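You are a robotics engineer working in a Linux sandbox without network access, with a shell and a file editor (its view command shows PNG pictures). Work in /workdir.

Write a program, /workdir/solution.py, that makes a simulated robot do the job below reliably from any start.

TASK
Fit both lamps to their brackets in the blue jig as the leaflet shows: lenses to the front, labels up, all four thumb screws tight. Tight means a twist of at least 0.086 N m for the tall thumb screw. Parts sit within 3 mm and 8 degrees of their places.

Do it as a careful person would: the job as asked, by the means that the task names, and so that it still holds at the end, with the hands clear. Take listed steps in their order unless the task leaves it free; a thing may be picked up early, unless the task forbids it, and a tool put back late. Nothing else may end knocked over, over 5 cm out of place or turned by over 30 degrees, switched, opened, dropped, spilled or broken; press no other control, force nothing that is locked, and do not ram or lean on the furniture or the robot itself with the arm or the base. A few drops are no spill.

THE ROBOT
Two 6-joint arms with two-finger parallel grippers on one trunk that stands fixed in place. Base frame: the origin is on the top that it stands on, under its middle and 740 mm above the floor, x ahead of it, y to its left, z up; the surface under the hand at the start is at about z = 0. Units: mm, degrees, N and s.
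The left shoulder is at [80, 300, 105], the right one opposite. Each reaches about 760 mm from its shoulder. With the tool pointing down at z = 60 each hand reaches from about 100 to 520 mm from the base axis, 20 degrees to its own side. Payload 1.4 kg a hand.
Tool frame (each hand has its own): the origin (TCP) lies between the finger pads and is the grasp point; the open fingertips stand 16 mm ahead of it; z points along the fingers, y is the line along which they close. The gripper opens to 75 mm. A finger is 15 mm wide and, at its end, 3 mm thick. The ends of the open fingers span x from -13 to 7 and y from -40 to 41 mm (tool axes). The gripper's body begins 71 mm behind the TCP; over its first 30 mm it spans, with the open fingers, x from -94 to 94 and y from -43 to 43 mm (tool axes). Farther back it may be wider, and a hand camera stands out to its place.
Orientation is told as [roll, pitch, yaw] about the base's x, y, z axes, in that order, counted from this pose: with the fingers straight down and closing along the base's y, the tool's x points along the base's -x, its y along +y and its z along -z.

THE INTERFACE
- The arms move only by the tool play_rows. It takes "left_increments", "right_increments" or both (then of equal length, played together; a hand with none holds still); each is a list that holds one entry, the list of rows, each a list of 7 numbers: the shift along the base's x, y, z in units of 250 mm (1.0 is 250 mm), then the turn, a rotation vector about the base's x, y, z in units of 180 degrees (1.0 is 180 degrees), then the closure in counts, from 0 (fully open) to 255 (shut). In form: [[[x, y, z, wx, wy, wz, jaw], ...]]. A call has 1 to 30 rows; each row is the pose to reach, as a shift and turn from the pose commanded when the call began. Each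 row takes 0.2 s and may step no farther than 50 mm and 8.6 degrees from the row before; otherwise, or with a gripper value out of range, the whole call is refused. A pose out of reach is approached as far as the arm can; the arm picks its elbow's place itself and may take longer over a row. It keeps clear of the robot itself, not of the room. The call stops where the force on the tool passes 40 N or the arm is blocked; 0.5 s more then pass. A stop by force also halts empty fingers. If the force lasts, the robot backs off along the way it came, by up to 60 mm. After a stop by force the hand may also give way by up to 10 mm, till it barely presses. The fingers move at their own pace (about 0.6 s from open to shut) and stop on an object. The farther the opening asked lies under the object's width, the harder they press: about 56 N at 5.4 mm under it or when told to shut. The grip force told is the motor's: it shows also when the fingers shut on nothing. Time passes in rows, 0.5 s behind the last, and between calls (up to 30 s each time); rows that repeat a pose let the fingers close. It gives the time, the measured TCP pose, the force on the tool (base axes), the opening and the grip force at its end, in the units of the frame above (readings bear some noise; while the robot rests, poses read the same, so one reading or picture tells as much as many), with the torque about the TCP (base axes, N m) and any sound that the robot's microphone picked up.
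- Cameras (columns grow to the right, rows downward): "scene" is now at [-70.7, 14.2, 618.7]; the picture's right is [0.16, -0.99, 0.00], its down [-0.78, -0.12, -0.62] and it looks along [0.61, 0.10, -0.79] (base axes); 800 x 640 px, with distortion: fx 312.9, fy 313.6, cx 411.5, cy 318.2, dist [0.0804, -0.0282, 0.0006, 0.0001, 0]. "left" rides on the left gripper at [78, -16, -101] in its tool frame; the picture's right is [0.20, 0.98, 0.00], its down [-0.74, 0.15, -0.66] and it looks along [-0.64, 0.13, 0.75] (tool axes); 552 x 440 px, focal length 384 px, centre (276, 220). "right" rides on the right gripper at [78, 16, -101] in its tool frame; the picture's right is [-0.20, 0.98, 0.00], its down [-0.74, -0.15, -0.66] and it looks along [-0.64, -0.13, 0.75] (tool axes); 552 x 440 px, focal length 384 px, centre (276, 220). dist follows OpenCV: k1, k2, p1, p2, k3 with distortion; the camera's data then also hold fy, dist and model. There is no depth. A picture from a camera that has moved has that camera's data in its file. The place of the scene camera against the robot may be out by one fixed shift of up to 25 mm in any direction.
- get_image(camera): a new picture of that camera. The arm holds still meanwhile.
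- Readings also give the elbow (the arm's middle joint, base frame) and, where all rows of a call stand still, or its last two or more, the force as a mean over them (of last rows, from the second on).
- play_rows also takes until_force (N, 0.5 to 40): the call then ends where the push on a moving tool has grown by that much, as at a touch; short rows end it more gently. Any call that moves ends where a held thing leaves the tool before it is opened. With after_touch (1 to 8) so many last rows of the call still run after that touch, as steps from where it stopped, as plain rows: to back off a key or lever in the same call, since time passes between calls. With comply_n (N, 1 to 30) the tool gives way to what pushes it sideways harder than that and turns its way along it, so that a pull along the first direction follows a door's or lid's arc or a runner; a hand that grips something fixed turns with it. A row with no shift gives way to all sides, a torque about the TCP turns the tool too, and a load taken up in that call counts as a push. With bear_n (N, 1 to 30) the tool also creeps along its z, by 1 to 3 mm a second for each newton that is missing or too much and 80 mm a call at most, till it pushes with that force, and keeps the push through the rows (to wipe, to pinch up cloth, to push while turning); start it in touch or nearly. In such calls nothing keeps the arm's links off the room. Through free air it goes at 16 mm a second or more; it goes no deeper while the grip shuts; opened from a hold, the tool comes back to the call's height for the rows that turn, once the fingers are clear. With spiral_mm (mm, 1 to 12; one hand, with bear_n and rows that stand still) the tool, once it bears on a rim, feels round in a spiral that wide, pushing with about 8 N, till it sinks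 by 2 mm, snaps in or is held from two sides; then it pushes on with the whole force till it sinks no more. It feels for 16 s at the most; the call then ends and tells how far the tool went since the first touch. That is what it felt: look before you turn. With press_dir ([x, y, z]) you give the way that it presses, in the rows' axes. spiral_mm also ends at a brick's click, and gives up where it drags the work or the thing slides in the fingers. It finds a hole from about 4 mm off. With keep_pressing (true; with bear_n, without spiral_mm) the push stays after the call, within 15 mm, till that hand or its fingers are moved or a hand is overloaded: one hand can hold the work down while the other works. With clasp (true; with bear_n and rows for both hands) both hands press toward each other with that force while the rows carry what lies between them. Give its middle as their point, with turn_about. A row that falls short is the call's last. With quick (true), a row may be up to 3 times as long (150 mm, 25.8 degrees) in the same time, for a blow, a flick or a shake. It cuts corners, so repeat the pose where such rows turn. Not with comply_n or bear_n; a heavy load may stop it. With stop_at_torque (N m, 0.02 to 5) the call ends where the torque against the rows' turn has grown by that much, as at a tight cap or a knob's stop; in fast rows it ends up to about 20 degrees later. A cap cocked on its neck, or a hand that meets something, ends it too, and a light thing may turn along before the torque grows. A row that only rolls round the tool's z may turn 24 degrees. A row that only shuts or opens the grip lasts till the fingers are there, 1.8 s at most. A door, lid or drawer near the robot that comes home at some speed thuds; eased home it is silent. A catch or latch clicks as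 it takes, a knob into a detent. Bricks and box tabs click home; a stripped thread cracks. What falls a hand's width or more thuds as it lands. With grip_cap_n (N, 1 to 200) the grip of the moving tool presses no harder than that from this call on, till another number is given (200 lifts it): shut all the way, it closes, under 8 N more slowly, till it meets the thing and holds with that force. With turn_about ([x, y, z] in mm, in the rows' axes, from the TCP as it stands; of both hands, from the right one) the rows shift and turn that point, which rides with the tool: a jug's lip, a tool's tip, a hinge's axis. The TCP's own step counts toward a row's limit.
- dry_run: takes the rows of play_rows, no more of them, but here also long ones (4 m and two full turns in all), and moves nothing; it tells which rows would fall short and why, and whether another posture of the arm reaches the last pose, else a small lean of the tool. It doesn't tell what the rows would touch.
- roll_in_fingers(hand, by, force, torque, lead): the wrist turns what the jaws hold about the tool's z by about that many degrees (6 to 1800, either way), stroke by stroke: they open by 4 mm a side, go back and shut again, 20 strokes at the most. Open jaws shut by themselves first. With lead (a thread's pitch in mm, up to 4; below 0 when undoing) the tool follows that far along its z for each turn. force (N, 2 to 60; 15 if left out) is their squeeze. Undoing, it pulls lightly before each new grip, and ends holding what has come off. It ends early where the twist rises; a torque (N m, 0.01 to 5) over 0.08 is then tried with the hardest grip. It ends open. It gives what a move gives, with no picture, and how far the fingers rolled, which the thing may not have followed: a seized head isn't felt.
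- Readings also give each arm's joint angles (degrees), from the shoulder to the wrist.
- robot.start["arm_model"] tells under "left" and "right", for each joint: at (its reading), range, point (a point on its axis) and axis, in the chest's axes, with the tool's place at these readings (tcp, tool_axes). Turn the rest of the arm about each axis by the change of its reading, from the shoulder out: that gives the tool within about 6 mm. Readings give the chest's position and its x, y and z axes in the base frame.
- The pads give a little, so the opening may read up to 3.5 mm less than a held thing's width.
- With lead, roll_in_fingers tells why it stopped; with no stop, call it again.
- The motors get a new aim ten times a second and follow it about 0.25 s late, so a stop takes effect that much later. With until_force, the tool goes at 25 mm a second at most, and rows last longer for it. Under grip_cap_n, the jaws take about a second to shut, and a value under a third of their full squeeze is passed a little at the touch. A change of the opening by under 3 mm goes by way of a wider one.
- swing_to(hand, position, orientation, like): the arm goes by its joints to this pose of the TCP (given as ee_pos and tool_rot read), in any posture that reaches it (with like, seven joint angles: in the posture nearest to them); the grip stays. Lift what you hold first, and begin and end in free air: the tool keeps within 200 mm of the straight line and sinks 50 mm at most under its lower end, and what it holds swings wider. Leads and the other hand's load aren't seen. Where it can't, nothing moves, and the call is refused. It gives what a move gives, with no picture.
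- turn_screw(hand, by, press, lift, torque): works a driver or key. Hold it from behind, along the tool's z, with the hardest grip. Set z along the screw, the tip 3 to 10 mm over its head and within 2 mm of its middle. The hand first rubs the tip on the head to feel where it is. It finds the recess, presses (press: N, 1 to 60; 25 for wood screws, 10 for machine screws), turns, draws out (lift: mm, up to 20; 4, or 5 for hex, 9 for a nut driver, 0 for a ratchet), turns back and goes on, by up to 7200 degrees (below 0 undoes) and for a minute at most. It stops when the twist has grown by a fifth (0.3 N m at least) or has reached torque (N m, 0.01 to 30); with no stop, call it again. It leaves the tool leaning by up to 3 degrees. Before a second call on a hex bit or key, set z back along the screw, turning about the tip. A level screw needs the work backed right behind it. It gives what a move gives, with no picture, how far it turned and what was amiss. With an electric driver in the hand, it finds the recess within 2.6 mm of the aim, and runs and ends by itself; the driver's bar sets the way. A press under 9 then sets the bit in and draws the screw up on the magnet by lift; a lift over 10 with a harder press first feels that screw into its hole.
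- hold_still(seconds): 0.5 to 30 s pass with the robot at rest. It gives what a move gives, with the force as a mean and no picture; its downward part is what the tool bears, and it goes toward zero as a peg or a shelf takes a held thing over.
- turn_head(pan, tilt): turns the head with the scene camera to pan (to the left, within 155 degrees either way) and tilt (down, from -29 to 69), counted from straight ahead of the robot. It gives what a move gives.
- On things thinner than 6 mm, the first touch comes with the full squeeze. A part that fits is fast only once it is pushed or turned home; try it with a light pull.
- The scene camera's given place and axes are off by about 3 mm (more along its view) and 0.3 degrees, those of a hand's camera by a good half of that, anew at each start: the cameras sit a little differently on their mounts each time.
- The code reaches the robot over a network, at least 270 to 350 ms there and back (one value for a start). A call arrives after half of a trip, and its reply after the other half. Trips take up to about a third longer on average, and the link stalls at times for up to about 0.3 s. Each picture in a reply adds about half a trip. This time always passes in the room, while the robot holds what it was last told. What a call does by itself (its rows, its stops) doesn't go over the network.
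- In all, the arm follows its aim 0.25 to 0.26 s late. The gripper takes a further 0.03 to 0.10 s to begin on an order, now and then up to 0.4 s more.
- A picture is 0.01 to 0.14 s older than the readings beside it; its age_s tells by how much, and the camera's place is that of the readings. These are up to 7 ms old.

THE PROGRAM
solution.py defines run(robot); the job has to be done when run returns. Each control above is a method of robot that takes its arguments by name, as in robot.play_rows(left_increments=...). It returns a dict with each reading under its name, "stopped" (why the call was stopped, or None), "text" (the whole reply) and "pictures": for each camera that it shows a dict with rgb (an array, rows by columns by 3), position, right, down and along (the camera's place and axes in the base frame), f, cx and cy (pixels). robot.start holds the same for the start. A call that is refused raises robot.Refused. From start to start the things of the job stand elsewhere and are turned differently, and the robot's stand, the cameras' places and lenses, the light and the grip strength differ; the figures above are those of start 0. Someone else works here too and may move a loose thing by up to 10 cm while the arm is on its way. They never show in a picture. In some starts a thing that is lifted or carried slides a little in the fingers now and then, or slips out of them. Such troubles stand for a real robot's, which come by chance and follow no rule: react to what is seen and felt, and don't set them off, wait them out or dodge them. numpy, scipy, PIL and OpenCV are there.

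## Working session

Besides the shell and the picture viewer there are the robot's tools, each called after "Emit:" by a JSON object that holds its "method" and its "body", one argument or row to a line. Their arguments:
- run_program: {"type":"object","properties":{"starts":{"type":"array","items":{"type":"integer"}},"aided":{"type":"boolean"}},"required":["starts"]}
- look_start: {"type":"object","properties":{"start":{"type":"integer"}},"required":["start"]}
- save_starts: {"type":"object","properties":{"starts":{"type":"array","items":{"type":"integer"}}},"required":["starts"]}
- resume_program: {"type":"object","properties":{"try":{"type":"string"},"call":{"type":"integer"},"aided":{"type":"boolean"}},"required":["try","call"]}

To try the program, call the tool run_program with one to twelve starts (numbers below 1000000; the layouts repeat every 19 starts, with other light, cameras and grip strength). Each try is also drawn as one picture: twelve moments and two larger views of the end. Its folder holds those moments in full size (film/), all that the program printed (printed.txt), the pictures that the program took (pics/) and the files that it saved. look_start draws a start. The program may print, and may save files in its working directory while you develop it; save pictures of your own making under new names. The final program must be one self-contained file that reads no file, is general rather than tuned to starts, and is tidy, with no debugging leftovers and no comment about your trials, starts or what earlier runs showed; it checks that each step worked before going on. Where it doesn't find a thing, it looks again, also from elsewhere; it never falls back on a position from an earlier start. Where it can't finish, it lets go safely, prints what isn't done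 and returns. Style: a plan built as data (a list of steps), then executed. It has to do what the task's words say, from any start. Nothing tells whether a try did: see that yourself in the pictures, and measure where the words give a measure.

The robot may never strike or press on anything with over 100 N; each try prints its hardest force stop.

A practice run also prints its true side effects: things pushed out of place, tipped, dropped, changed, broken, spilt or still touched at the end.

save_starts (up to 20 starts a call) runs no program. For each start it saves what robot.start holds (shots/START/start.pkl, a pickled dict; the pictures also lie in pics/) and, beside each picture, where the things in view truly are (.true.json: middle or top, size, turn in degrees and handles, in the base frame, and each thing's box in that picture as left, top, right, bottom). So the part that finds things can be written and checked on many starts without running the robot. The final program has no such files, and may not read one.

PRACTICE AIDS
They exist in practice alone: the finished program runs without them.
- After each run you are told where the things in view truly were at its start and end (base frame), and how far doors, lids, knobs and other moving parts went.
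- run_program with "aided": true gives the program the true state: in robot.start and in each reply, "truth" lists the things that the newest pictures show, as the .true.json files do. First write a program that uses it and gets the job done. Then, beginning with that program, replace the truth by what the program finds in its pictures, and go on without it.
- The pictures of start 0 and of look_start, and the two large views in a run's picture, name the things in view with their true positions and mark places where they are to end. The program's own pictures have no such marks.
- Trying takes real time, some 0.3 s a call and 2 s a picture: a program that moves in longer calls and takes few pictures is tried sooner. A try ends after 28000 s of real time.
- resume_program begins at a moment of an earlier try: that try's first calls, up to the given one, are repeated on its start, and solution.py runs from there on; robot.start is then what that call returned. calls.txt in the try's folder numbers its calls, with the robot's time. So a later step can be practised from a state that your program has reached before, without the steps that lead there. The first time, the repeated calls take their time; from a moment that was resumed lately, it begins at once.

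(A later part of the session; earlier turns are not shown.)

View /tmp/a.png

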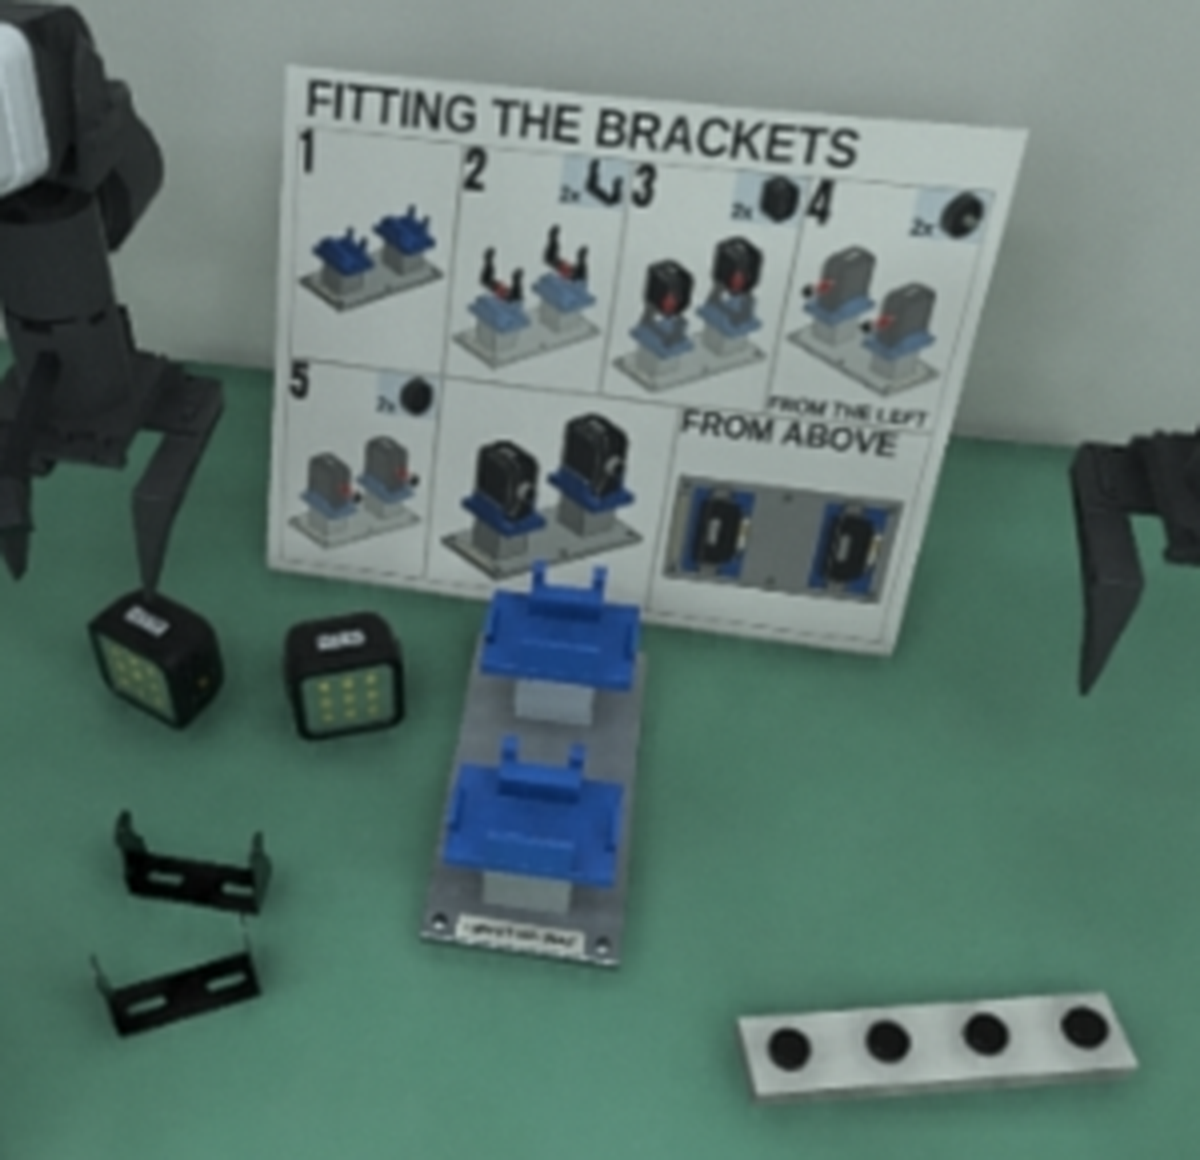

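```bash
cd /workdir; cat > /tmp/m.py <<'E'
import pickle, json, numpy as np
from PIL import Image, ImageDraw
for part in range(2):
    W=Image.new('RGB',(1800,1500))
    for j,i in enumerate(range(part*10,min(19,part*10+10))):
        s=pickle.load(open(f'shots/{i}/start.pkl','rb'))
        im=Image.fromarray(s['pictures']['scene']['rgb']).crop((180,110,630,485)).resize((600,500),Image.LANCZOS)
        ImageDraw.Draw(im).text((5,5),str(i),fill='red')
        if j<9: W.paste(im,((j%3)*600,(j//3)*500))
    W.save(f'/tmp/m{part}.png')
for i in range(19):
    s=pickle.load(open(f'shots/{i}/start.pkl','rb'))
    t=json.load(open(f'shots/{i}/pics/000_scene.true.json'))
    print(i, s['head pan, tilt'], s['pictures']['scene']['position'], s['pictures']['scene']['f'], s['left_ee_pos'], s['right_ee_pos'],s['chest position'])
    for th in t['things']:
        print('   ',th['name'],th['centre'],th['size'],th['yaw'],th['tilt'], th['foot_top_z'])
E
python3 /tmp/m.py
```

```text
0 [9.0, 52.0] [-70.7  14.2 618.7] 312.9 [397.9, 293.1, 112.7] [397.7, -292.9, 121.5] [0.0, 0.0, 105.1]
    steel lamp bracket [269.0, 204.0, 28.0] [76.0, 29.0, 56.0] 89.0 0 [0.0, 57.0]
    taped spot lamp [413.0, 151.0, 33.0] [69.0, 67.0, 54.0] -68.0 90 [0.0, 67.0]
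    steel lamp bracket [202.0, 192.0, 28.0] [76.0, 29.0, 56.0] -62.0 0 [0.0, 57.0]
    taped spot lamp [409.0, 263.0, 33.0] [69.0, 67.0, 54.0] -115.0 90 [0.0, 67.0]
    tall thumb screw [250.0, -267.0, 17.0] [21.0, 21.0, 17.0] -76.0 0 [8.0, 25.0]
    tall thumb screw [237.0, -218.0, 17.0] [21.0, 21.0, 17.0] -76.0 0 [8.0, 25.0]
    tall thumb screw [225.0, -170.0, 17.0] [21.0, 21.0, 17.0] -76.0 0 [8.0, 25.0]
    tall thumb screw [212.0, -121.0, 17.0] [21.0, 21.0, 17.0] -76.0 0 [8.0, 25.0]
    screw holder [231.0, -194.0, 8.0] [190.0, 40.0, 16.0] -76.0 0 [0.0, 16.0]
    leaflet [611.0, 16.0, 133.0] [420.0, 193.0, 265.0] -92.0 0 [0.0, 265.0]
1 [-0.4, 60.6] [-8.180e+01 -6.000e-01  6.061e+02] 368.8 [398.1, 293.0, 106.8] [398.5, -292.9, 126.5] [0.2, -0.0, 105.1]
    steel lamp bracket [174.0, 80.0, 28.0] [76.0, 29.0, 56.0] -2.0 0 [0.0, 57.0]
    taped spot lamp [375.0, 135.0, 33.0] [69.0, 67.0, 54.0] -95.0 90 [0.0, 67.0]
    steel lamp bracket [206.0, 197.0, 28.0] [76.0, 29.0, 56.0] 155.0 0 [0.0, 57.0]
    taped spot lamp [386.0, 246.0, 33.0] [69.0, 67.0, 54.0] -120.0 90 [0.0, 67.0]
    tall thumb screw [183.0, -221.0, 17.0] [21.0, 21.0, 17.0] -127.0 0 [8.0, 25.0]
    tall thumb screw [214.0, -181.0, 17.0] [21.0, 21.0, 17.0] -127.0 0 [8.0, 25.0]
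    tall thumb screw [244.0, -141.0, 17.0] [21.0, 21.0, 17.0] -127.0 0 [8.0, 25.0]
    tall thumb screw [274.0, -101.0, 17.0] [21.0, 21.0, 17.0] -127.0 0 [8.0, 25.0]
    screw holder [229.0, -161.0, 8.0] [190.0, 40.0, 16.0] -127.0 0 [0.0, 16.0]
    leaflet [622.0, 123.0, 133.0] [420.0, 193.0, 265.0] -91.0 0 [0.0, 265.0]
2 [-15.8, 59.5] [-83.1 -21.8 607.6] 327.3 [397.7, 292.9, 113.2] [398.6, -294.1, 121.0] [0.1, 0.0, 105.0]
    steel lamp bracket [198.0, -2.0, 28.0] [76.0, 29.0, 56.0] -76.0 0 [0.0, 57.0]
    taped spot lamp [375.0, 105.0, 33.0] [69.0, 67.0, 54.0] -104.0 90 [0.0, 67.0]
    steel lamp bracket [171.0, 203.0, 28.0] [76.0, 29.0, 56.0] -35.0 0 [0.0, 57.0]
    taped spot lamp [417.0, 205.0, 33.0] [69.0, 67.0, 54.0] -132.0 90 [0.0, 67.0]
    tall thumb screw [392.0, -382.0, 17.0] [21.0, 21.0, 17.0] -60.0 0 [8.0, 25.0]
    tall thumb screw [367.0, -339.0, 17.0] [21.0, 21.0, 17.0] -60.0 0 [8.0, 25.0]
    tall thumb screw [342.0, -296.0, 17.0] [21.0, 21.0, 17.0] -60.0 0 [8.0, 25.0]
    tall thumb screw [316.0, -252.0, 17.0] [21.0, 21.0, 17.0] -60.0 0 [8.0, 25.0]
    screw holder [354.0, -317.0, 8.0] [190.0, 40.0, 16.0] -60.0 0 [0.0, 16.0]
    leaflet [597.0, -113.0, 133.0] [420.0, 193.0, 265.0] -92.0 0 [0.0, 265.0]
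3 [2.4, 56.3] [-75.4   3.5 612.3] 313.0 [398.7, 293.6, 110.5] [399.5, -293.9, 126.0] [0.1, 0.1, 105.1]
    steel lamp bracket [215.0, 160.0, 28.0] [76.0, 29.0, 56.0] -132.0 0 [0.0, 57.0]
    taped spot lamp [437.0, 205.0, 33.0] [69.0, 67.0, 54.0] -105.0 90 [0.0, 67.0]
    steel lamp bracket [284.0, 314.0, 28.0] [76.0, 29.0, 56.0] -116.0 0 [0.0, 57.0]
    taped spot lamp [418.0, 313.0, 33.0] [69.0, 67.0, 54.0] -86.0 90 [0.0, 67.0]
    tall thumb screw [389.0, -329.0, 17.0] [21.0, 21.0, 17.0] -68.0 0 [8.0, 25.0]
    tall thumb screw [370.0, -283.0, 17.0] [21.0, 21.0, 17.0] -68.0 0 [8.0, 25.0]
    tall thumb screw [351.0, -237.0, 17.0] [21.0, 21.0, 17.0] -68.0 0 [8.0, 25.0]
    tall thumb screw [332.0, -190.0, 17.0] [21.0, 21.0, 17.0] -68.0 0 [8.0, 25.0]
    screw holder [361.0, -260.0, 8.0] [190.0, 40.0, 16.0] -68.0 0 [0.0, 16.0]
    leaflet [600.0, -6.0, 133.0] [420.0, 193.0, 265.0] -87.0 0 [0.0, 265.0]
4 [11.5, 52.8] [-72.3  17.8 617.6] 335.6 [398.3, 293.4, 112.4] [399.1, -292.8, 121.3] [0.1, 0.1, 104.9]
    steel lamp bracket [240.0, 125.0, 28.0] [76.0, 29.0, 56.0] 41.0 0 [0.0, 57.0]
    taped spot lamp [436.0, 147.0, 33.0] [69.0, 67.0, 54.0] -64.0 90 [0.0, 67.0]
    steel lamp bracket [256.0, 314.0, 28.0] [76.0, 29.0, 56.0] -98.0 0 [0.0, 57.0]
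    taped spot lamp [348.0, 274.0, 33.0] [69.0, 67.0, 54.0] -78.0 90 [0.0, 67.0]
    tall thumb screw [415.0, -260.0, 17.0] [21.0, 21.0, 17.0] -78.0 0 [8.0, 25.0]
    tall thumb screw [405.0, -211.0, 17.0] [21.0, 21.0, 17.0] -78.0 0 [8.0, 25.0]
    tall thumb screw [394.0, -162.0, 17.0] [21.0, 21.0, 17.0] -78.0 0 [8.0, 25.0]
    tall thumb screw [383.0, -113.0, 17.0] [21.0, 21.0, 17.0] -78.0 0 [8.0, 25.0]
    screw holder [399.0, -186.0, 8.0] [190.0, 40.0, 16.0] -78.0 0 [0.0, 16.0]
    leaflet [604.0, 60.0, 133.0] [420.0, 193.0, 265.0] -87.0 0 [0.0, 265.0]
5 [-3.0, 58.3] [-78.5  -4.3 609.2] 357.6 [398.5, 293.0, 108.8] [399.2, -293.6, 120.5] [0.0, -0.0, 104.9]
    steel lamp bracket [211.0, 163.0, 28.0] [76.0, 29.0, 56.0] 8.0 0 [0.0, 57.0]
    taped spot lamp [444.0, 203.0, 33.0] [69.0, 67.0, 54.0] -117.0 90 [0.0, 67.0]
    steel lamp bracket [345.0, 175.0, 28.0] [76.0, 29.0, 56.0] -104.0 0 [0.0, 57.0]
    taped spot lamp [334.0, 284.0, 33.0] [69.0, 67.0, 54.0] -86.0 90 [0.0, 67.0]
    tall thumb screw [170.0, -226.0, 17.0] [21.0, 21.0, 17.0] -100.0 0 [8.0, 25.0]
    tall thumb screw [179.0, -176.0, 17.0] [21.0, 21.0, 17.0] -100.0 0 [8.0, 25.0]
    tall thumb screw [188.0, -127.0, 17.0] [21.0, 21.0, 17.0] -100.0 0 [8.0, 25.0]
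    tall thumb screw [196.0, -78.0, 17.0] [21.0, 21.0, 17.0] -100.0 0 [8.0, 25.0]
    leaflet [615.0, 145.0, 133.0] [420.0, 193.0, 265.0] -85.0 0 [0.0, 265.0]
    screw holder [183.0, -152.0, 8.0] [190.0, 40.0, 16.0] -100.0 0 [0.0, 16.0]
6 [11.9, 59.7] [-82.1  16.4 607.4] 317.3 [397.6, 293.9, 112.7] [398.5, -294.6, 120.8] [0.0, 0.0, 104.9]
    steel lamp bracket [204.0, 114.0, 28.0] [76.0, 29.0, 56.0] -30.0 0 [0.0, 57.0]
    taped spot lamp [398.0, 157.0, 33.0] [69.0, 67.0, 54.0] -49.0 90 [0.0, 67.0]
    steel lamp bracket [295.0, 261.0, 28.0] [76.0, 29.0, 56.0] -60.0 0 [0.0, 57.0]
    taped spot lamp [433.0, 304.0, 33.0] [69.0, 67.0, 54.0] -97.0 90 [0.0, 67.0]
    tall thumb screw [204.0, -250.0, 17.0] [21.0, 21.0, 17.0] -74.0 0 [8.0, 25.0]
    tall thumb screw [190.0, -202.0, 17.0] [21.0, 21.0, 17.0] -74.0 0 [8.0, 25.0]
    tall thumb screw [177.0, -154.0, 17.0] [21.0, 21.0, 17.0] -74.0 0 [8.0, 25.0]
    tall thumb screw [380.0, -156.0, 9.0] [21.0, 21.0, 17.0] -161.0 0 [0.0, 17.0]
    leaflet [616.0, 135.0, 133.0] [420.0, 193.0, 265.0] -92.0 0 [0.0, 265.0]
    screw holder [183.0, -178.0, 8.0] [190.0, 40.0, 16.0] -74.0 0 [0.0, 16.0]
7 [23.4, 66.6] [-97.   27.3 598.4] 368.5 [397.6, 293.4, 111.9] [398.2, -294.6, 121.0] [0.0, 0.1, 105.0]
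    steel lamp bracket [280.0, 137.0, 28.0] [76.0, 29.0, 56.0] -82.0 0 [0.0, 57.0]
    taped spot lamp [366.0, 134.0, 33.0] [69.0, 67.0, 54.0] -82.0 90 [0.0, 67.0]
    steel lamp bracket [228.0, 299.0, 28.0] [76.0, 29.0, 56.0] -110.0 0 [0.0, 57.0]
    taped spot lamp [358.0, 233.0, 33.0] [69.0, 67.0, 54.0] -62.0 90 [0.0, 67.0]
    tall thumb screw [172.0, -169.0, 17.0] [21.0, 21.0, 17.0] -98.0 0 [8.0, 25.0]
    tall thumb screw [179.0, -120.0, 17.0] [21.0, 21.0, 17.0] -98.0 0 [8.0, 25.0]
    tall thumb screw [186.0, -70.0, 17.0] [21.0, 21.0, 17.0] -98.0 0 [8.0, 25.0]
    tall thumb screw [315.0, -77.0, 9.0] [21.0, 21.0, 17.0] -73.0 0 [0.0, 17.0]
    screw holder [182.0, -95.0, 8.0] [190.0, 40.0, 16.0] -98.0 0 [0.0, 16.0]
    leaflet [619.0, -7.0, 133.0] [420.0, 193.0, 265.0] -94.0 0 [0.0, 265.0]
8 [15.5, 52.5] [-73.4  24.  618. ] 318.3 [398.1, 293.8, 112.7] [397.9, -293.6, 121.3] [0.0, 0.0, 105.1]
    steel lamp bracket [177.0, 112.0, 28.0] [76.0, 29.0, 56.0] -80.0 0 [0.0, 57.0]
    taped spot lamp [368.0, 187.0, 33.0] [69.0, 67.0, 54.0] -107.0 90 [0.0, 67.0]
    steel lamp bracket [216.0, 238.0, 28.0] [76.0, 29.0, 56.0] 58.0 0 [0.0, 57.0]
    taped spot lamp [492.0, 317.0, 33.0] [69.0, 67.0, 54.0] -61.0 90 [0.0, 67.0]
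    tall thumb screw [233.0, -244.0, 17.0] [21.0, 21.0, 17.0] -56.0 0 [8.0, 25.0]
    tall thumb screw [205.0, -203.0, 17.0] [21.0, 21.0, 17.0] -56.0 0 [8.0, 25.0]
    tall thumb screw [177.0, -162.0, 17.0] [21.0, 21.0, 17.0] -56.0 0 [8.0, 25.0]
    tall thumb screw [149.0, -120.0, 17.0] [21.0, 21.0, 17.0] -56.0 0 [8.0, 25.0]
    screw holder [191.0, -182.0, 8.0] [190.0, 40.0, 16.0] -56.0 0 [0.0, 16.0]
    leaflet [599.0, -50.0, 133.0] [420.0, 193.0, 265.0] -92.0 0 [0.0, 265.0]
9 [-8.4, 55.9] [-75.7 -12.4 612.8] 392.0 [397.1, 292.5, 104.8] [398.3, -293.6, 120.4] [-0.1, 0.1, 104.9]
    steel lamp bracket [199.0, 107.0, 28.0] [76.0, 29.0, 56.0] -122.0 0 [0.0, 57.0]
    taped spot lamp [286.0, 134.0, 33.0] [69.0, 67.0, 54.0] -101.0 90 [0.0, 67.0]
    steel lamp bracket [310.0, 244.0, 28.0] [76.0, 29.0, 56.0] 32.0 0 [0.0, 57.0]
    taped spot lamp [394.0, 155.0, 33.0] [69.0, 67.0, 54.0] -98.0 90 [0.0, 67.0]
    tall thumb screw [295.0, -325.0, 17.0] [21.0, 21.0, 17.0] -75.0 0 [8.0, 25.0]
    tall thumb screw [281.0, -277.0, 17.0] [21.0, 21.0, 17.0] -75.0 0 [8.0, 25.0]
    tall thumb screw [268.0, -229.0, 17.0] [21.0, 21.0, 17.0] -75.0 0 [8.0, 25.0]
    tall thumb screw [366.0, -103.0, 9.0] [21.0, 21.0, 17.0] 0.0 0 [0.0, 17.0]
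    screw holder [275.0, -253.0, 8.0] [190.0, 40.0, 16.0] -75.0 0 [0.0, 16.0]
    leaflet [561.0, 58.0, 133.0] [420.0, 193.0, 265.0] -88.0 0 [0.0, 265.0]
10 [-2.3, 57.0] [-76.5  -3.4 611.2] 373.2 [395.2, 293.1, 121.0] [398.2, -293.3, 122.6] [-0.1, -0.0, 105.0]
    steel lamp bracket [187.0, 137.0, 28.0] [76.0, 29.0, 56.0] 8.0 0 [0.0, 57.0]
    taped spot lamp [387.0, 174.0, 33.0] [69.0, 67.0, 54.0] -115.0 90 [0.0, 67.0]
    steel lamp bracket [163.0, 222.0, 28.0] [76.0, 29.0, 56.0] -70.0 0 [0.0, 57.0]
    taped spot lamp [350.0, 268.0, 33.0] [69.0, 67.0, 54.0] -92.0 90 [0.0, 67.0]
    tall thumb screw [257.0, -251.0, 17.0] [21.0, 21.0, 17.0] -110.0 0 [8.0, 25.0]
    tall thumb screw [274.0, -204.0, 17.0] [21.0, 21.0, 17.0] -110.0 0 [8.0, 25.0]
    tall thumb screw [291.0, -157.0, 17.0] [21.0, 21.0, 17.0] -110.0 0 [8.0, 25.0]
    tall thumb screw [394.0, -139.0, 9.0] [21.0, 21.0, 17.0] -22.0 0 [0.0, 17.0]
    screw holder [282.0, -180.0, 8.0] [190.0, 40.0, 16.0] -110.0 0 [0.0, 16.0]
    leaflet [586.0, 119.0, 133.0] [420.0, 193.0, 265.0] -81.0 0 [0.0, 265.0]
11 [24.5, 53.1] [-79.   37.  617.1] 310.4 [397.3, 292.8, 112.9] [399.0, -294.0, 121.5] [-0.0, -0.2, 105.0]
    steel lamp bracket [175.0, 233.0, 28.0] [76.0, 29.0, 56.0] -64.0 0 [0.0, 57.0]
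    taped spot lamp [387.0, 261.0, 33.0] [69.0, 67.0, 54.0] -95.0 90 [0.0, 67.0]
    steel lamp bracket [204.0, 377.0, 28.0] [76.0, 29.0, 56.0] -66.0 0 [0.0, 57.0]
    taped spot lamp [464.0, 387.0, 33.0] [69.0, 67.0, 54.0] -55.0 90 [0.0, 67.0]
    tall thumb screw [204.0, -105.0, 17.0] [21.0, 21.0, 17.0] -59.0 0 [8.0, 25.0]
    tall thumb screw [178.0, -62.0, 17.0] [21.0, 21.0, 17.0] -59.0 0 [8.0, 25.0]
    tall thumb screw [153.0, -18.0, 17.0] [21.0, 21.0, 17.0] -59.0 0 [8.0, 25.0]
    tall thumb screw [336.0, -32.0, 9.0] [21.0, 21.0, 17.0] 169.0 0 [0.0, 17.0]
    leaflet [625.0, 191.0, 133.0] [420.0, 193.0, 265.0] -92.0 0 [0.0, 265.0]
    screw holder [166.0, -40.0, 8.0] [190.0, 40.0, 16.0] -59.0 0 [0.0, 16.0]
12 [44.6, 56.8] [-100.3   58.8  611.4] 307.7 [398.3, 293.2, 117.8] [396.7, -293.8, 125.0] [-0.1, -0.1, 105.2]
    steel lamp bracket [236.0, 268.0, 28.0] [76.0, 29.0, 56.0] 65.0 0 [0.0, 57.0]
    taped spot lamp [383.0, 273.0, 33.0] [69.0, 67.0, 54.0] -64.0 90 [0.0, 67.0]
    taped spot lamp [401.0, 429.0, 33.0] [69.0, 67.0, 54.0] -94.0 90 [0.0, 67.0]
    tall thumb screw [166.0, -60.0, 17.0] [21.0, 21.0, 17.0] -83.0 0 [8.0, 25.0]
    tall thumb screw [160.0, -10.0, 17.0] [21.0, 21.0, 17.0] -83.0 0 [8.0, 25.0]
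    tall thumb screw [155.0, 39.0, 17.0] [21.0, 21.0, 17.0] -83.0 0 [8.0, 25.0]
    tall thumb screw [238.0, 20.0, 9.0] [21.0, 21.0, 17.0] 67.0 0 [0.0, 17.0]
    leaflet [608.0, 157.0, 133.0] [420.0, 193.0, 265.0] -94.0 0 [0.0, 265.0]
    screw holder [158.0, 14.0, 8.0] [190.0, 40.0, 16.0] -83.0 0 [0.0, 16.0]
13 [17.4, 54.9] [-77.4  26.  614.4] 385.0 [397.5, 292.8, 105.5] [398.1, -293.0, 121.4] [0.1, 0.0, 105.0]
    steel lamp bracket [280.0, 270.0, 28.0] [76.0, 29.0, 56.0] 129.0 0 [0.0, 57.0]
    taped spot lamp [456.0, 299.0, 33.0] [69.0, 67.0, 54.0] -67.0 90 [0.0, 67.0]
    steel lamp bracket [292.0, 445.0, 28.0] [76.0, 29.0, 56.0] -92.0 0 [0.0, 57.0]
    taped spot lamp [393.0, 428.0, 33.0] [69.0, 67.0, 54.0] -62.0 90 [0.0, 67.0]
    tall thumb screw [204.0, -128.0, 17.0] [21.0, 21.0, 17.0] -58.0 0 [8.0, 25.0]
    tall thumb screw [178.0, -86.0, 17.0] [21.0, 21.0, 17.0] -58.0 0 [8.0, 25.0]
    tall thumb screw [151.0, -43.0, 17.0] [21.0, 21.0, 17.0] -58.0 0 [8.0, 25.0]
    tall thumb screw [124.0, -1.0, 17.0] [21.0, 21.0, 17.0] -58.0 0 [8.0, 25.0]
    leaflet [617.0, 89.0, 133.0] [420.0, 193.0, 265.0] -89.0 0 [0.0, 265.0]
    screw holder [164.0, -64.0, 8.0] [190.0, 40.0, 16.0] -58.0 0 [0.0, 16.0]
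14 [5.5, 53.9] [-72.5   8.4 615.7] 354.1 [398.5, 294.0, 112.1] [399.2, -294.9, 121.4] [0.1, 0.1, 105.4]
    steel lamp bracket [230.0, 244.0, 28.0] [76.0, 29.0, 56.0] -17.0 0 [0.0, 57.0]
    taped spot lamp [446.0, 256.0, 33.0] [69.0, 67.0, 54.0] -104.0 90 [0.0, 67.0]
    steel lamp bracket [346.0, 399.0, 28.0] [76.0, 29.0, 56.0] -139.0 0 [0.0, 57.0]
    taped spot lamp [362.0, 287.0, 33.0] [69.0, 67.0, 54.0] -95.0 90 [0.0, 67.0]
    tall thumb screw [373.0, -267.0, 17.0] [21.0, 21.0, 17.0] -112.0 0 [8.0, 25.0]
    tall thumb screw [392.0, -221.0, 17.0] [21.0, 21.0, 17.0] -112.0 0 [8.0, 25.0]
    tall thumb screw [411.0, -174.0, 17.0] [21.0, 21.0, 17.0] -112.0 0 [8.0, 25.0]
    tall thumb screw [318.0, -34.0, 9.0] [21.0, 21.0, 17.0] -88.0 0 [0.0, 17.0]
    screw holder [401.0, -198.0, 8.0] [190.0, 40.0, 16.0] -112.0 0 [0.0, 16.0]
    leaflet [604.0, 128.0, 133.0] [420.0, 193.0, 265.0] -90.0 0 [0.0, 265.0]
    scrap tray [357.0, -715.0, 18.0] [150.0, 120.0, 35.0] -87.0 0 [0.0, 35.0]
15 [17.5, 53.6] [-75.7  26.6 616.3] 351.3 [398.2, 294.1, 112.6] [399.0, -293.3, 121.0] [0.2, -0.1, 104.8]
    steel lamp bracket [209.0, 250.0, 28.0] [76.0, 29.0, 56.0] 12.0 0 [0.0, 57.0]
    taped spot lamp [411.0, 252.0, 33.0] [69.0, 67.0, 54.0] -112.0 90 [0.0, 67.0]
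    steel lamp bracket [210.0, 357.0, 28.0] [76.0, 29.0, 56.0] -70.0 0 [0.0, 57.0]
    taped spot lamp [383.0, 371.0, 33.0] [69.0, 67.0, 54.0] -100.0 90 [0.0, 67.0]
    tall thumb screw [192.0, -130.0, 17.0] [21.0, 21.0, 17.0] -69.0 0 [8.0, 25.0]
    tall thumb screw [174.0, -83.0, 17.0] [21.0, 21.0, 17.0] -69.0 0 [8.0, 25.0]
    tall thumb screw [156.0, -37.0, 17.0] [21.0, 21.0, 17.0] -69.0 0 [8.0, 25.0]
    tall thumb screw [292.0, -52.0, 9.0] [21.0, 21.0, 17.0] 151.0 0 [0.0, 17.0]
    leaflet [605.0, 124.0, 133.0] [420.0, 193.0, 265.0] -95.0 0 [0.0, 265.0]
    screw holder [165.0, -60.0, 8.0] [190.0, 40.0, 16.0] -69.0 0 [0.0, 16.0]
16 [-3.7, 49.8] [-66.9  -5.9 622.3] 322.6 [398.2, 293.4, 112.4] [398.7, -293.9, 121.2] [-0.0, -0.1, 104.9]
    steel lamp bracket [270.0, 173.0, 28.0] [76.0, 29.0, 56.0] -73.0 0 [0.0, 57.0]
    taped spot lamp [372.0, 191.0, 33.0] [69.0, 67.0, 54.0] -53.0 90 [0.0, 67.0]
    steel lamp bracket [369.0, 297.0, 28.0] [76.0, 29.0, 56.0] 142.0 0 [0.0, 57.0]
    taped spot lamp [463.0, 301.0, 33.0] [69.0, 67.0, 54.0] -104.0 90 [0.0, 67.0]
    tall thumb screw [128.0, -132.0, 17.0] [21.0, 21.0, 17.0] -90.0 0 [8.0, 25.0]
    tall thumb screw [129.0, -82.0, 17.0] [21.0, 21.0, 17.0] -90.0 0 [8.0, 25.0]
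    tall thumb screw [129.0, -32.0, 17.0] [21.0, 21.0, 17.0] -90.0 0 [8.0, 25.0]
    tall thumb screw [129.0, 18.0, 17.0] [21.0, 21.0, 17.0] -90.0 0 [8.0, 25.0]
    leaflet [602.0, -35.0, 133.0] [420.0, 193.0, 265.0] -91.0 0 [0.0, 265.0]
    screw holder [129.0, -57.0, 8.0] [190.0, 40.0, 16.0] -90.0 0 [0.0, 16.0]
17 [15.9, 60.2] [-84.1  21.6 606.7] 399.3 [396.6, 293.5, 113.1] [398.8, -294.2, 121.3] [0.1, -0.0, 104.8]
    steel lamp bracket [231.0, 229.0, 28.0] [76.0, 29.0, 56.0] -25.0 0 [0.0, 57.0]
    taped spot lamp [418.0, 290.0, 33.0] [69.0, 67.0, 54.0] -58.0 90 [0.0, 67.0]
    steel lamp bracket [265.0, 357.0, 28.0] [76.0, 29.0, 56.0] -111.0 0 [0.0, 57.0]
    taped spot lamp [406.0, 411.0, 33.0] [69.0, 67.0, 54.0] -114.0 90 [0.0, 67.0]
    tall thumb screw [380.0, -130.0, 17.0] [21.0, 21.0, 17.0] -56.0 0 [8.0, 25.0]
    tall thumb screw [352.0, -88.0, 17.0] [21.0, 21.0, 17.0] -56.0 0 [8.0, 25.0]
    tall thumb screw [324.0, -47.0, 17.0] [21.0, 21.0, 17.0] -56.0 0 [8.0, 25.0]
    tall thumb screw [296.0, -6.0, 17.0] [21.0, 21.0, 17.0] -56.0 0 [8.0, 25.0]
    leaflet [608.0, 167.0, 133.0] [420.0, 193.0, 265.0] -97.0 0 [0.0, 265.0]
    screw holder [338.0, -68.0, 8.0] [190.0, 40.0, 16.0] -56.0 0 [0.0, 16.0]
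18 [-6.2, 56.6] [-76.3  -9.1 611.8] 335.6 [397.9, 293.3, 114.1] [397.7, -294.0, 122.0] [-0.1, 0.2, 105.0]
    steel lamp bracket [161.0, 133.0, 28.0] [76.0, 29.0, 56.0] -96.0 0 [0.0, 57.0]
    taped spot lamp [325.0, 156.0, 33.0] [69.0, 67.0, 54.0] -91.0 90 [0.0, 67.0]
    steel lamp bracket [139.0, 244.0, 28.0] [76.0, 29.0, 56.0] -96.0 0 [0.0, 57.0]
    taped spot lamp [282.0, 270.0, 33.0] [69.0, 67.0, 54.0] -77.0 90 [0.0, 67.0]
    tall thumb screw [257.0, -359.0, 17.0] [21.0, 21.0, 17.0] -80.0 0 [8.0, 25.0]
    tall thumb screw [249.0, -310.0, 17.0] [21.0, 21.0, 17.0] -80.0 0 [8.0, 25.0]
    tall thumb screw [240.0, -261.0, 17.0] [21.0, 21.0, 17.0] -80.0 0 [8.0, 25.0]
    tall thumb screw [231.0, -211.0, 17.0] [21.0, 21.0, 17.0] -80.0 0 [8.0, 25.0]
    screw holder [244.0, -285.0, 8.0] [190.0, 40.0, 16.0] -80.0 0 [0.0, 16.0]
    leaflet [546.0, -55.0, 133.0] [420.0, 193.0, 265.0] -95.0 0 [0.0, 265.0]
```

View /tmp/m0.png

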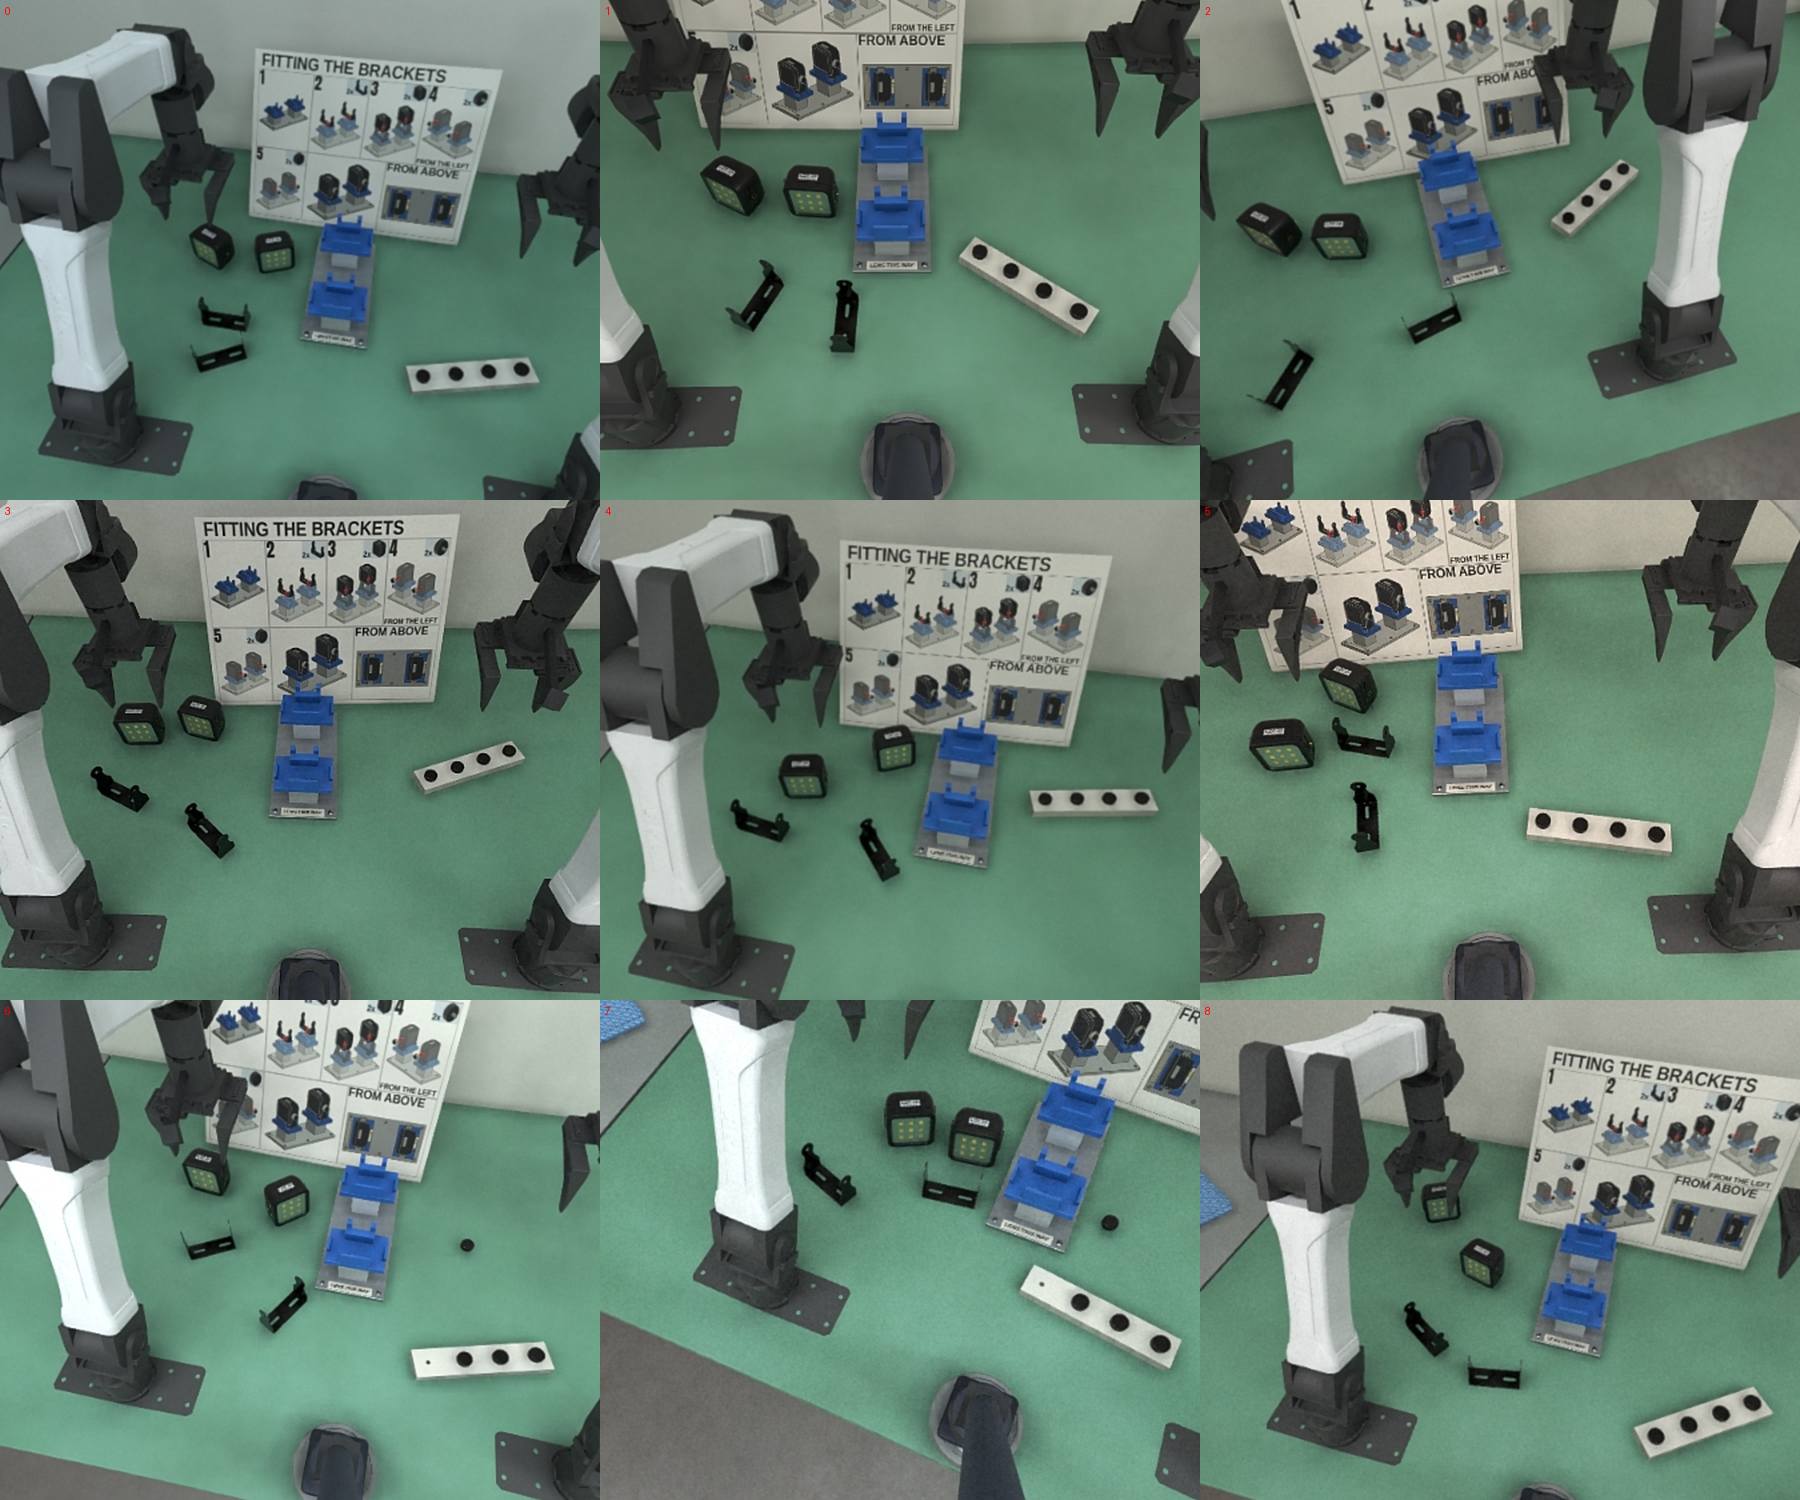

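View /tmp/m1.png

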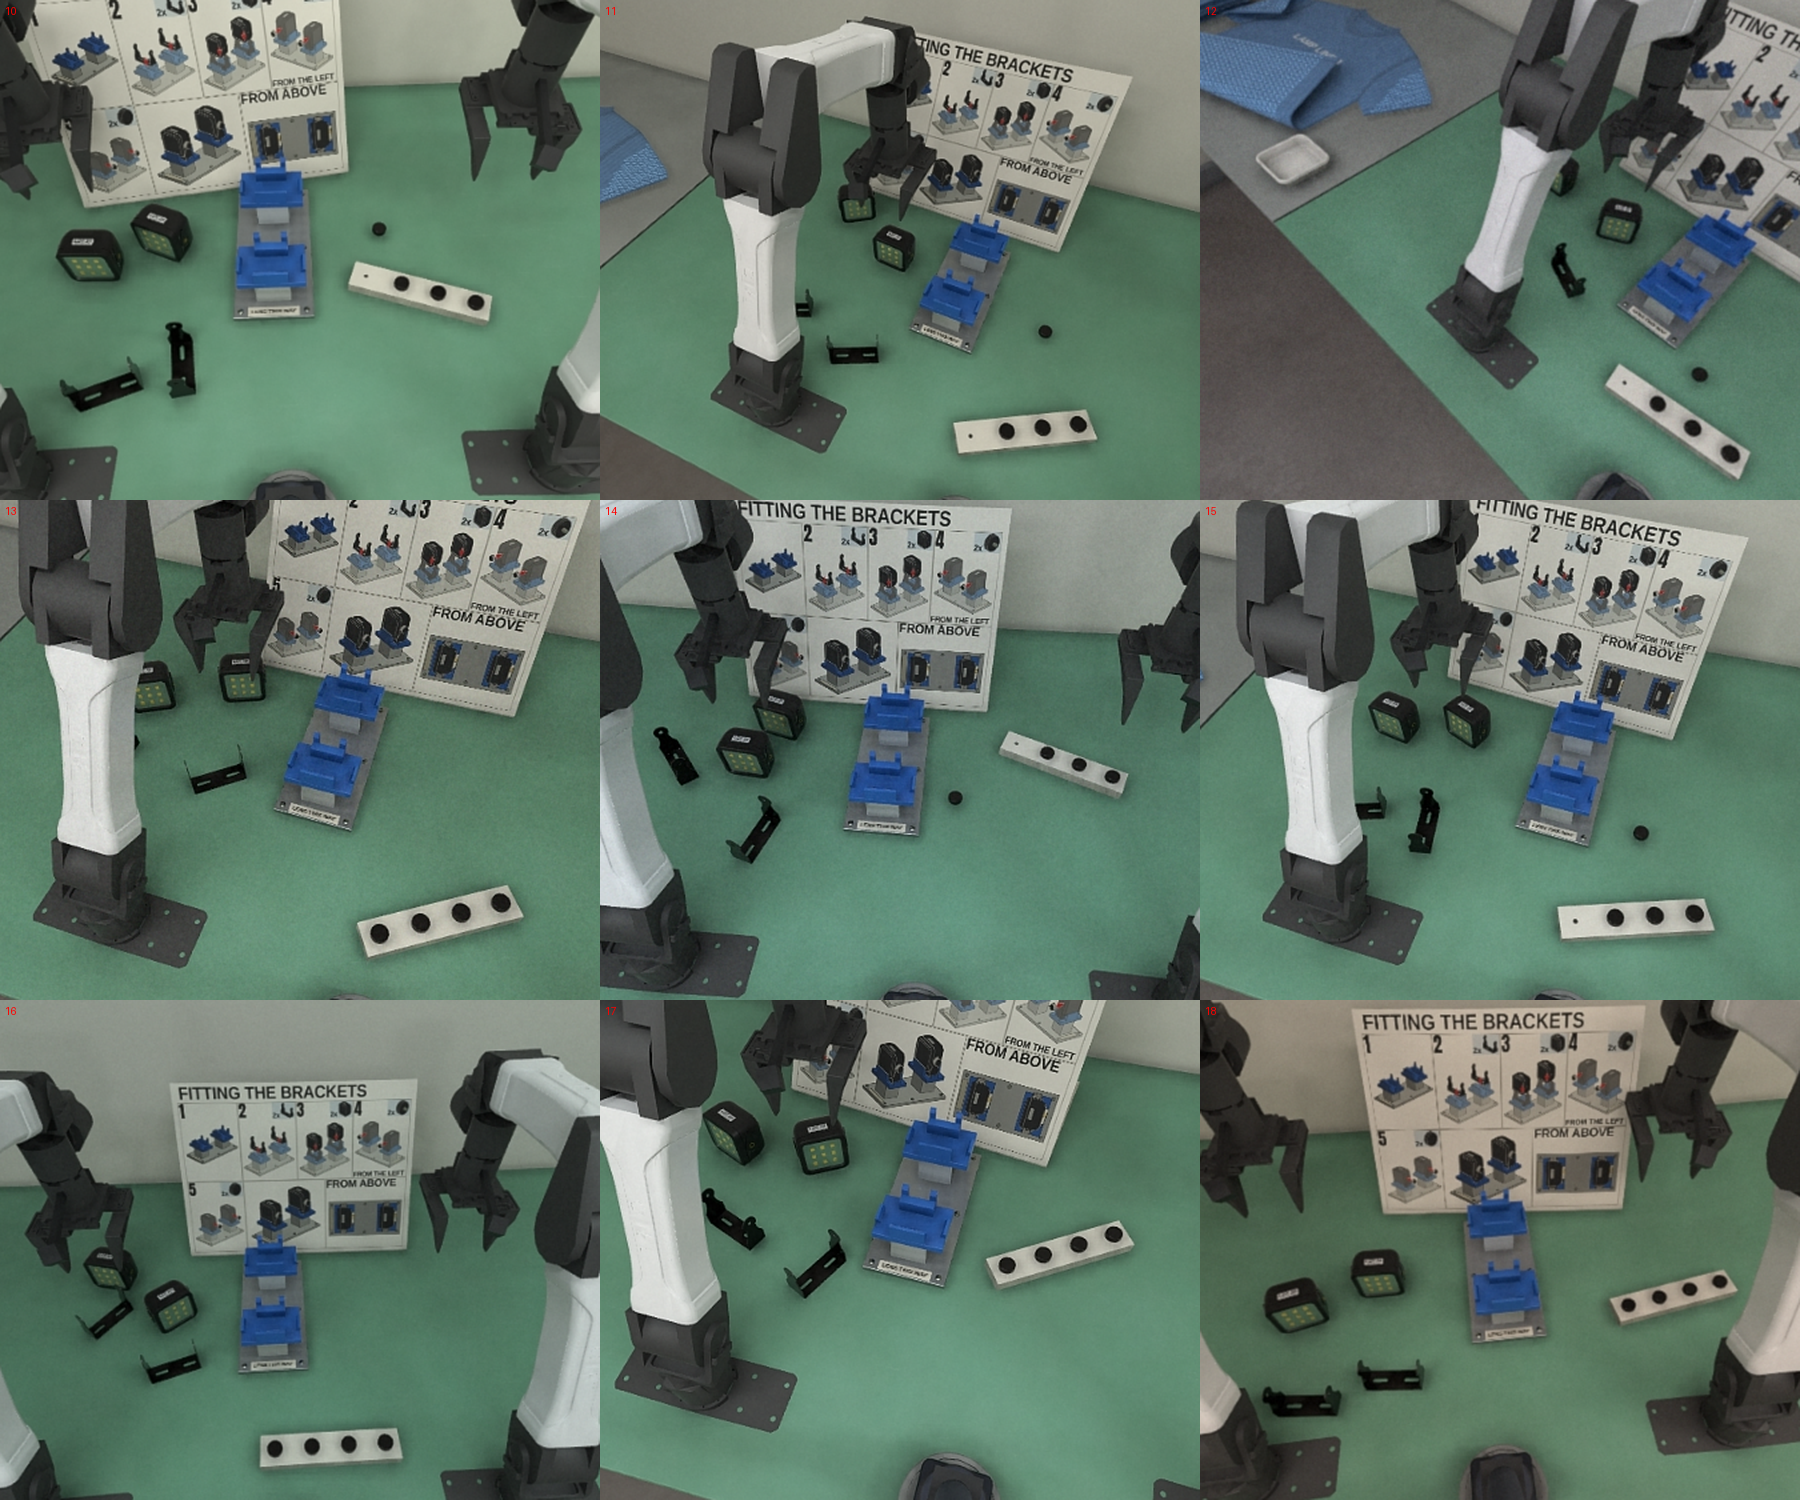

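```bash
mkdir -p /workdir/dev; cd /workdir/dev; cat > base.py <<'E'
import numpy as np, cv2, pickle, json
from scipy.spatial.transform import Rotation as Rot
from scipy.optimize import least_squares
np.set_printoptions(precision=2, suppress=True, linewidth=160)
R0 = np.diag([-1.0, 1.0, -1.0])
def unit(v):
    v=np.asarray(v,float); return v/np.linalg.norm(v)
def rv(v): return Rot.from_rotvec(np.asarray(v,float)).as_matrix()
def logr(R): return Rot.from_matrix(R).as_rotvec()
def rpy(r,p,y): return Rot.from_euler('xyz',[r,p,y],degrees=True).as_matrix()@R0
def to_rpy(R): return Rot.from_matrix(R@R0).as_euler('xyz',degrees=True)
def rz(d): return rv([0,0,np.radians(d)])
def ry(d): return rv([0,np.radians(d),0])
def rx(d): return rv([np.radians(d),0,0])
class Kin:
    IDX=[0,1,3,4,5,6]
    def __init__(s,start,hand):
        m=start['arm_model'][hand]; c=np.array(start['chest position'])
        s.at=np.array(m['at'])[s.IDX]; s.rng=np.array(m['range'])[s.IDX]
        s.pt=np.array(m['point'])[s.IDX]+c; s.ax=np.array([unit(m['axis'][i]) for i in s.IDX])
        s.tcp=np.array(m['tcp'])+c
        u,_,vt=np.linalg.svd(np.array(m['tool_axes']).T); s.R=u@vt
    def fk(s,q,full=False):
        R=np.eye(3); t=np.zeros(3); A=[];P=[]
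        for i in range(6):
            A.append(R@s.ax[i]);P.append(R@s.pt[i]+t)
            Ri=cv2.Rodrigues(s.ax[i]*np.radians(q[i]-s.at[i]))[0]
            t=t+R@(s.pt[i]-Ri@s.pt[i]); R=R@Ri
        p=R@s.tcp+t
        if full: return p,R@s.R,np.array(A),np.array(P)
        return p,R@s.R
    def jac(s,q):
        p,R,A,P=s.fk(q,True)
        return np.vstack([np.cross(A,p-P).T,A.T])
    def ik(s,p,R,q0,margin=0,w=200):
        def f(q):
            a,B=s.fk(q); return np.r_[a-p,w*logr(B@R.T)]
        def J(q):
            j=s.jac(q)*np.pi/180; j[3:]*=w; return j
        lo,hi=s.rng[:,0]+margin,s.rng[:,1]-margin
        r=least_squares(f,np.clip(q0,lo+1e-3,hi-1e-3),J,bounds=(lo,hi),max_nfev=60)
        return r.x,np.linalg.norm(r.fun[:3]),np.degrees(np.linalg.norm(r.fun[3:])/w)
CAM={'left':(np.array([78,-16,-101.]),np.array([[.2,.98,0],[-.74,.15,-.66],[-.64,.13,.75]]).T),
     'right':(np.array([78,16,-101.]),np.array([[-.2,.98,0],[-.74,-.15,-.66],[-.64,-.13,.75]]).T)}
E
cat > /tmp/k.py <<'E'
import sys; sys.path.insert(0,'/workdir/dev')
from base import *
s=pickle.load(open('/workdir/shots/0/start.pkl','rb'))
for h in ['left','right']:
    k=Kin(s,h)
    p,R,A,P=k.fk([0,0,90,0,90,0],True); print(h,p,R,A,P,sep='\n')
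# jig positions from scene picture
from scipy import ndimage as ni
for i in range(19):
    s=pickle.load(open(f'/workdir/shots/{i}/start.pkl','rb')); c=s['pictures']['scene']
    im=c['rgb'].astype(float); m=(im[...,2]>1.9*im[...,0]+10)&(im[...,2]>1.35*im[...,1])
    l,n=ni.label(m); out=[]
    for j in range(1,n+1):
        v,u=np.nonzero(l==j)
        if len(u)<400: continue
        K=np.array([[c['f'],0,c['cx']],[0,c['fy'],c['cy']],[0,0,1]])
        x=cv2.undistortPoints(np.c_[u,v].astype(float)[:,None],K,c['dist'])[:,0]
        d=x[:,:1]*c['right']+x[:,1:]*c['down']+c['along']
        X=c['position']+d*((55-c['position'][2])/d[:,2:])
        out.append(X.mean(0)[:2].round())
    print(i,out)
E
python3 /tmp/k.py
```

```text
left
[565.27 300.01 385.22]
[[ 0. -0.  1.]
 [ 0.  1.  0.]
 [-1.  0.  0.]]
[[ 0.  0. -1.]
 [-0.  1.  0.]
 [-0.  1. -0.]
 [-0.  1. -0.]
 [-0. -0.  1.]
 [-1. -0. -0.]]
[[ 60.   300.    64.2 ]
 [ 80.   300.02 105.1 ]
 [ 80.04 299.97 369.12]
 [324.95 299.99 429.15]
 [399.02 300.02 468.67]
 [434.26 299.99 429.16]]
right
[ 565.29 -299.98  385.  ]
[[-0.  0.  1.]
 [-0.  1. -0.]
 [-1. -0. -0.]]
[[ 0.  0.  1.]
 [-0.  1.  0.]
 [-0.  1.  0.]
 [-0.  1. -0.]
 [-0. -0. -1.]
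 [ 1. -0. -0.]]
[[  60.   -300.     64.2 ]
 [  80.   -300.01  105.1 ]
 [  79.94 -300.02  369.16]
 [ 325.   -299.95  429.08]
 [ 398.91 -299.95  468.6 ]
 [ 434.23 -299.99  429.01]]
0 [array([466.,  29.]), array([327.,  29.])]
1 [array([463.,  21.]), array([323.,  21.])]
2 [array([467., -68.]), array([325., -69.])]
3 [array([447.,  29.]), array([307.,  29.])]
4 [array([433.,  20.]), array([296.,  20.])]
5 [array([466.,  33.]), array([326.,  34.])]
6 [array([442.,  20.]), array([302.,  20.])]
7 [array([449.,   9.]), array([310.,   9.])]
8 [array([462.,  24.]), array([322.,  24.])]
9 [array([397., -36.]), array([257., -36.])]
10 [array([449.,  32.]), array([309.,  33.])]
11 [array([436., 131.]), array([297., 130.])]
12 [array([467., 114.]), array([327., 114.])]
13 [array([461., 131.]), array([321., 131.])]
14 [array([464.,  85.]), array([323.,  85.])]
15 [array([467.,  71.]), array([326.,  71.])]
16 [array([459.,  29.]), array([320.,  30.])]
17 [array([441., 127.]), array([302., 126.])]
18 [array([407., -41.]), array([267., -42.])]
```

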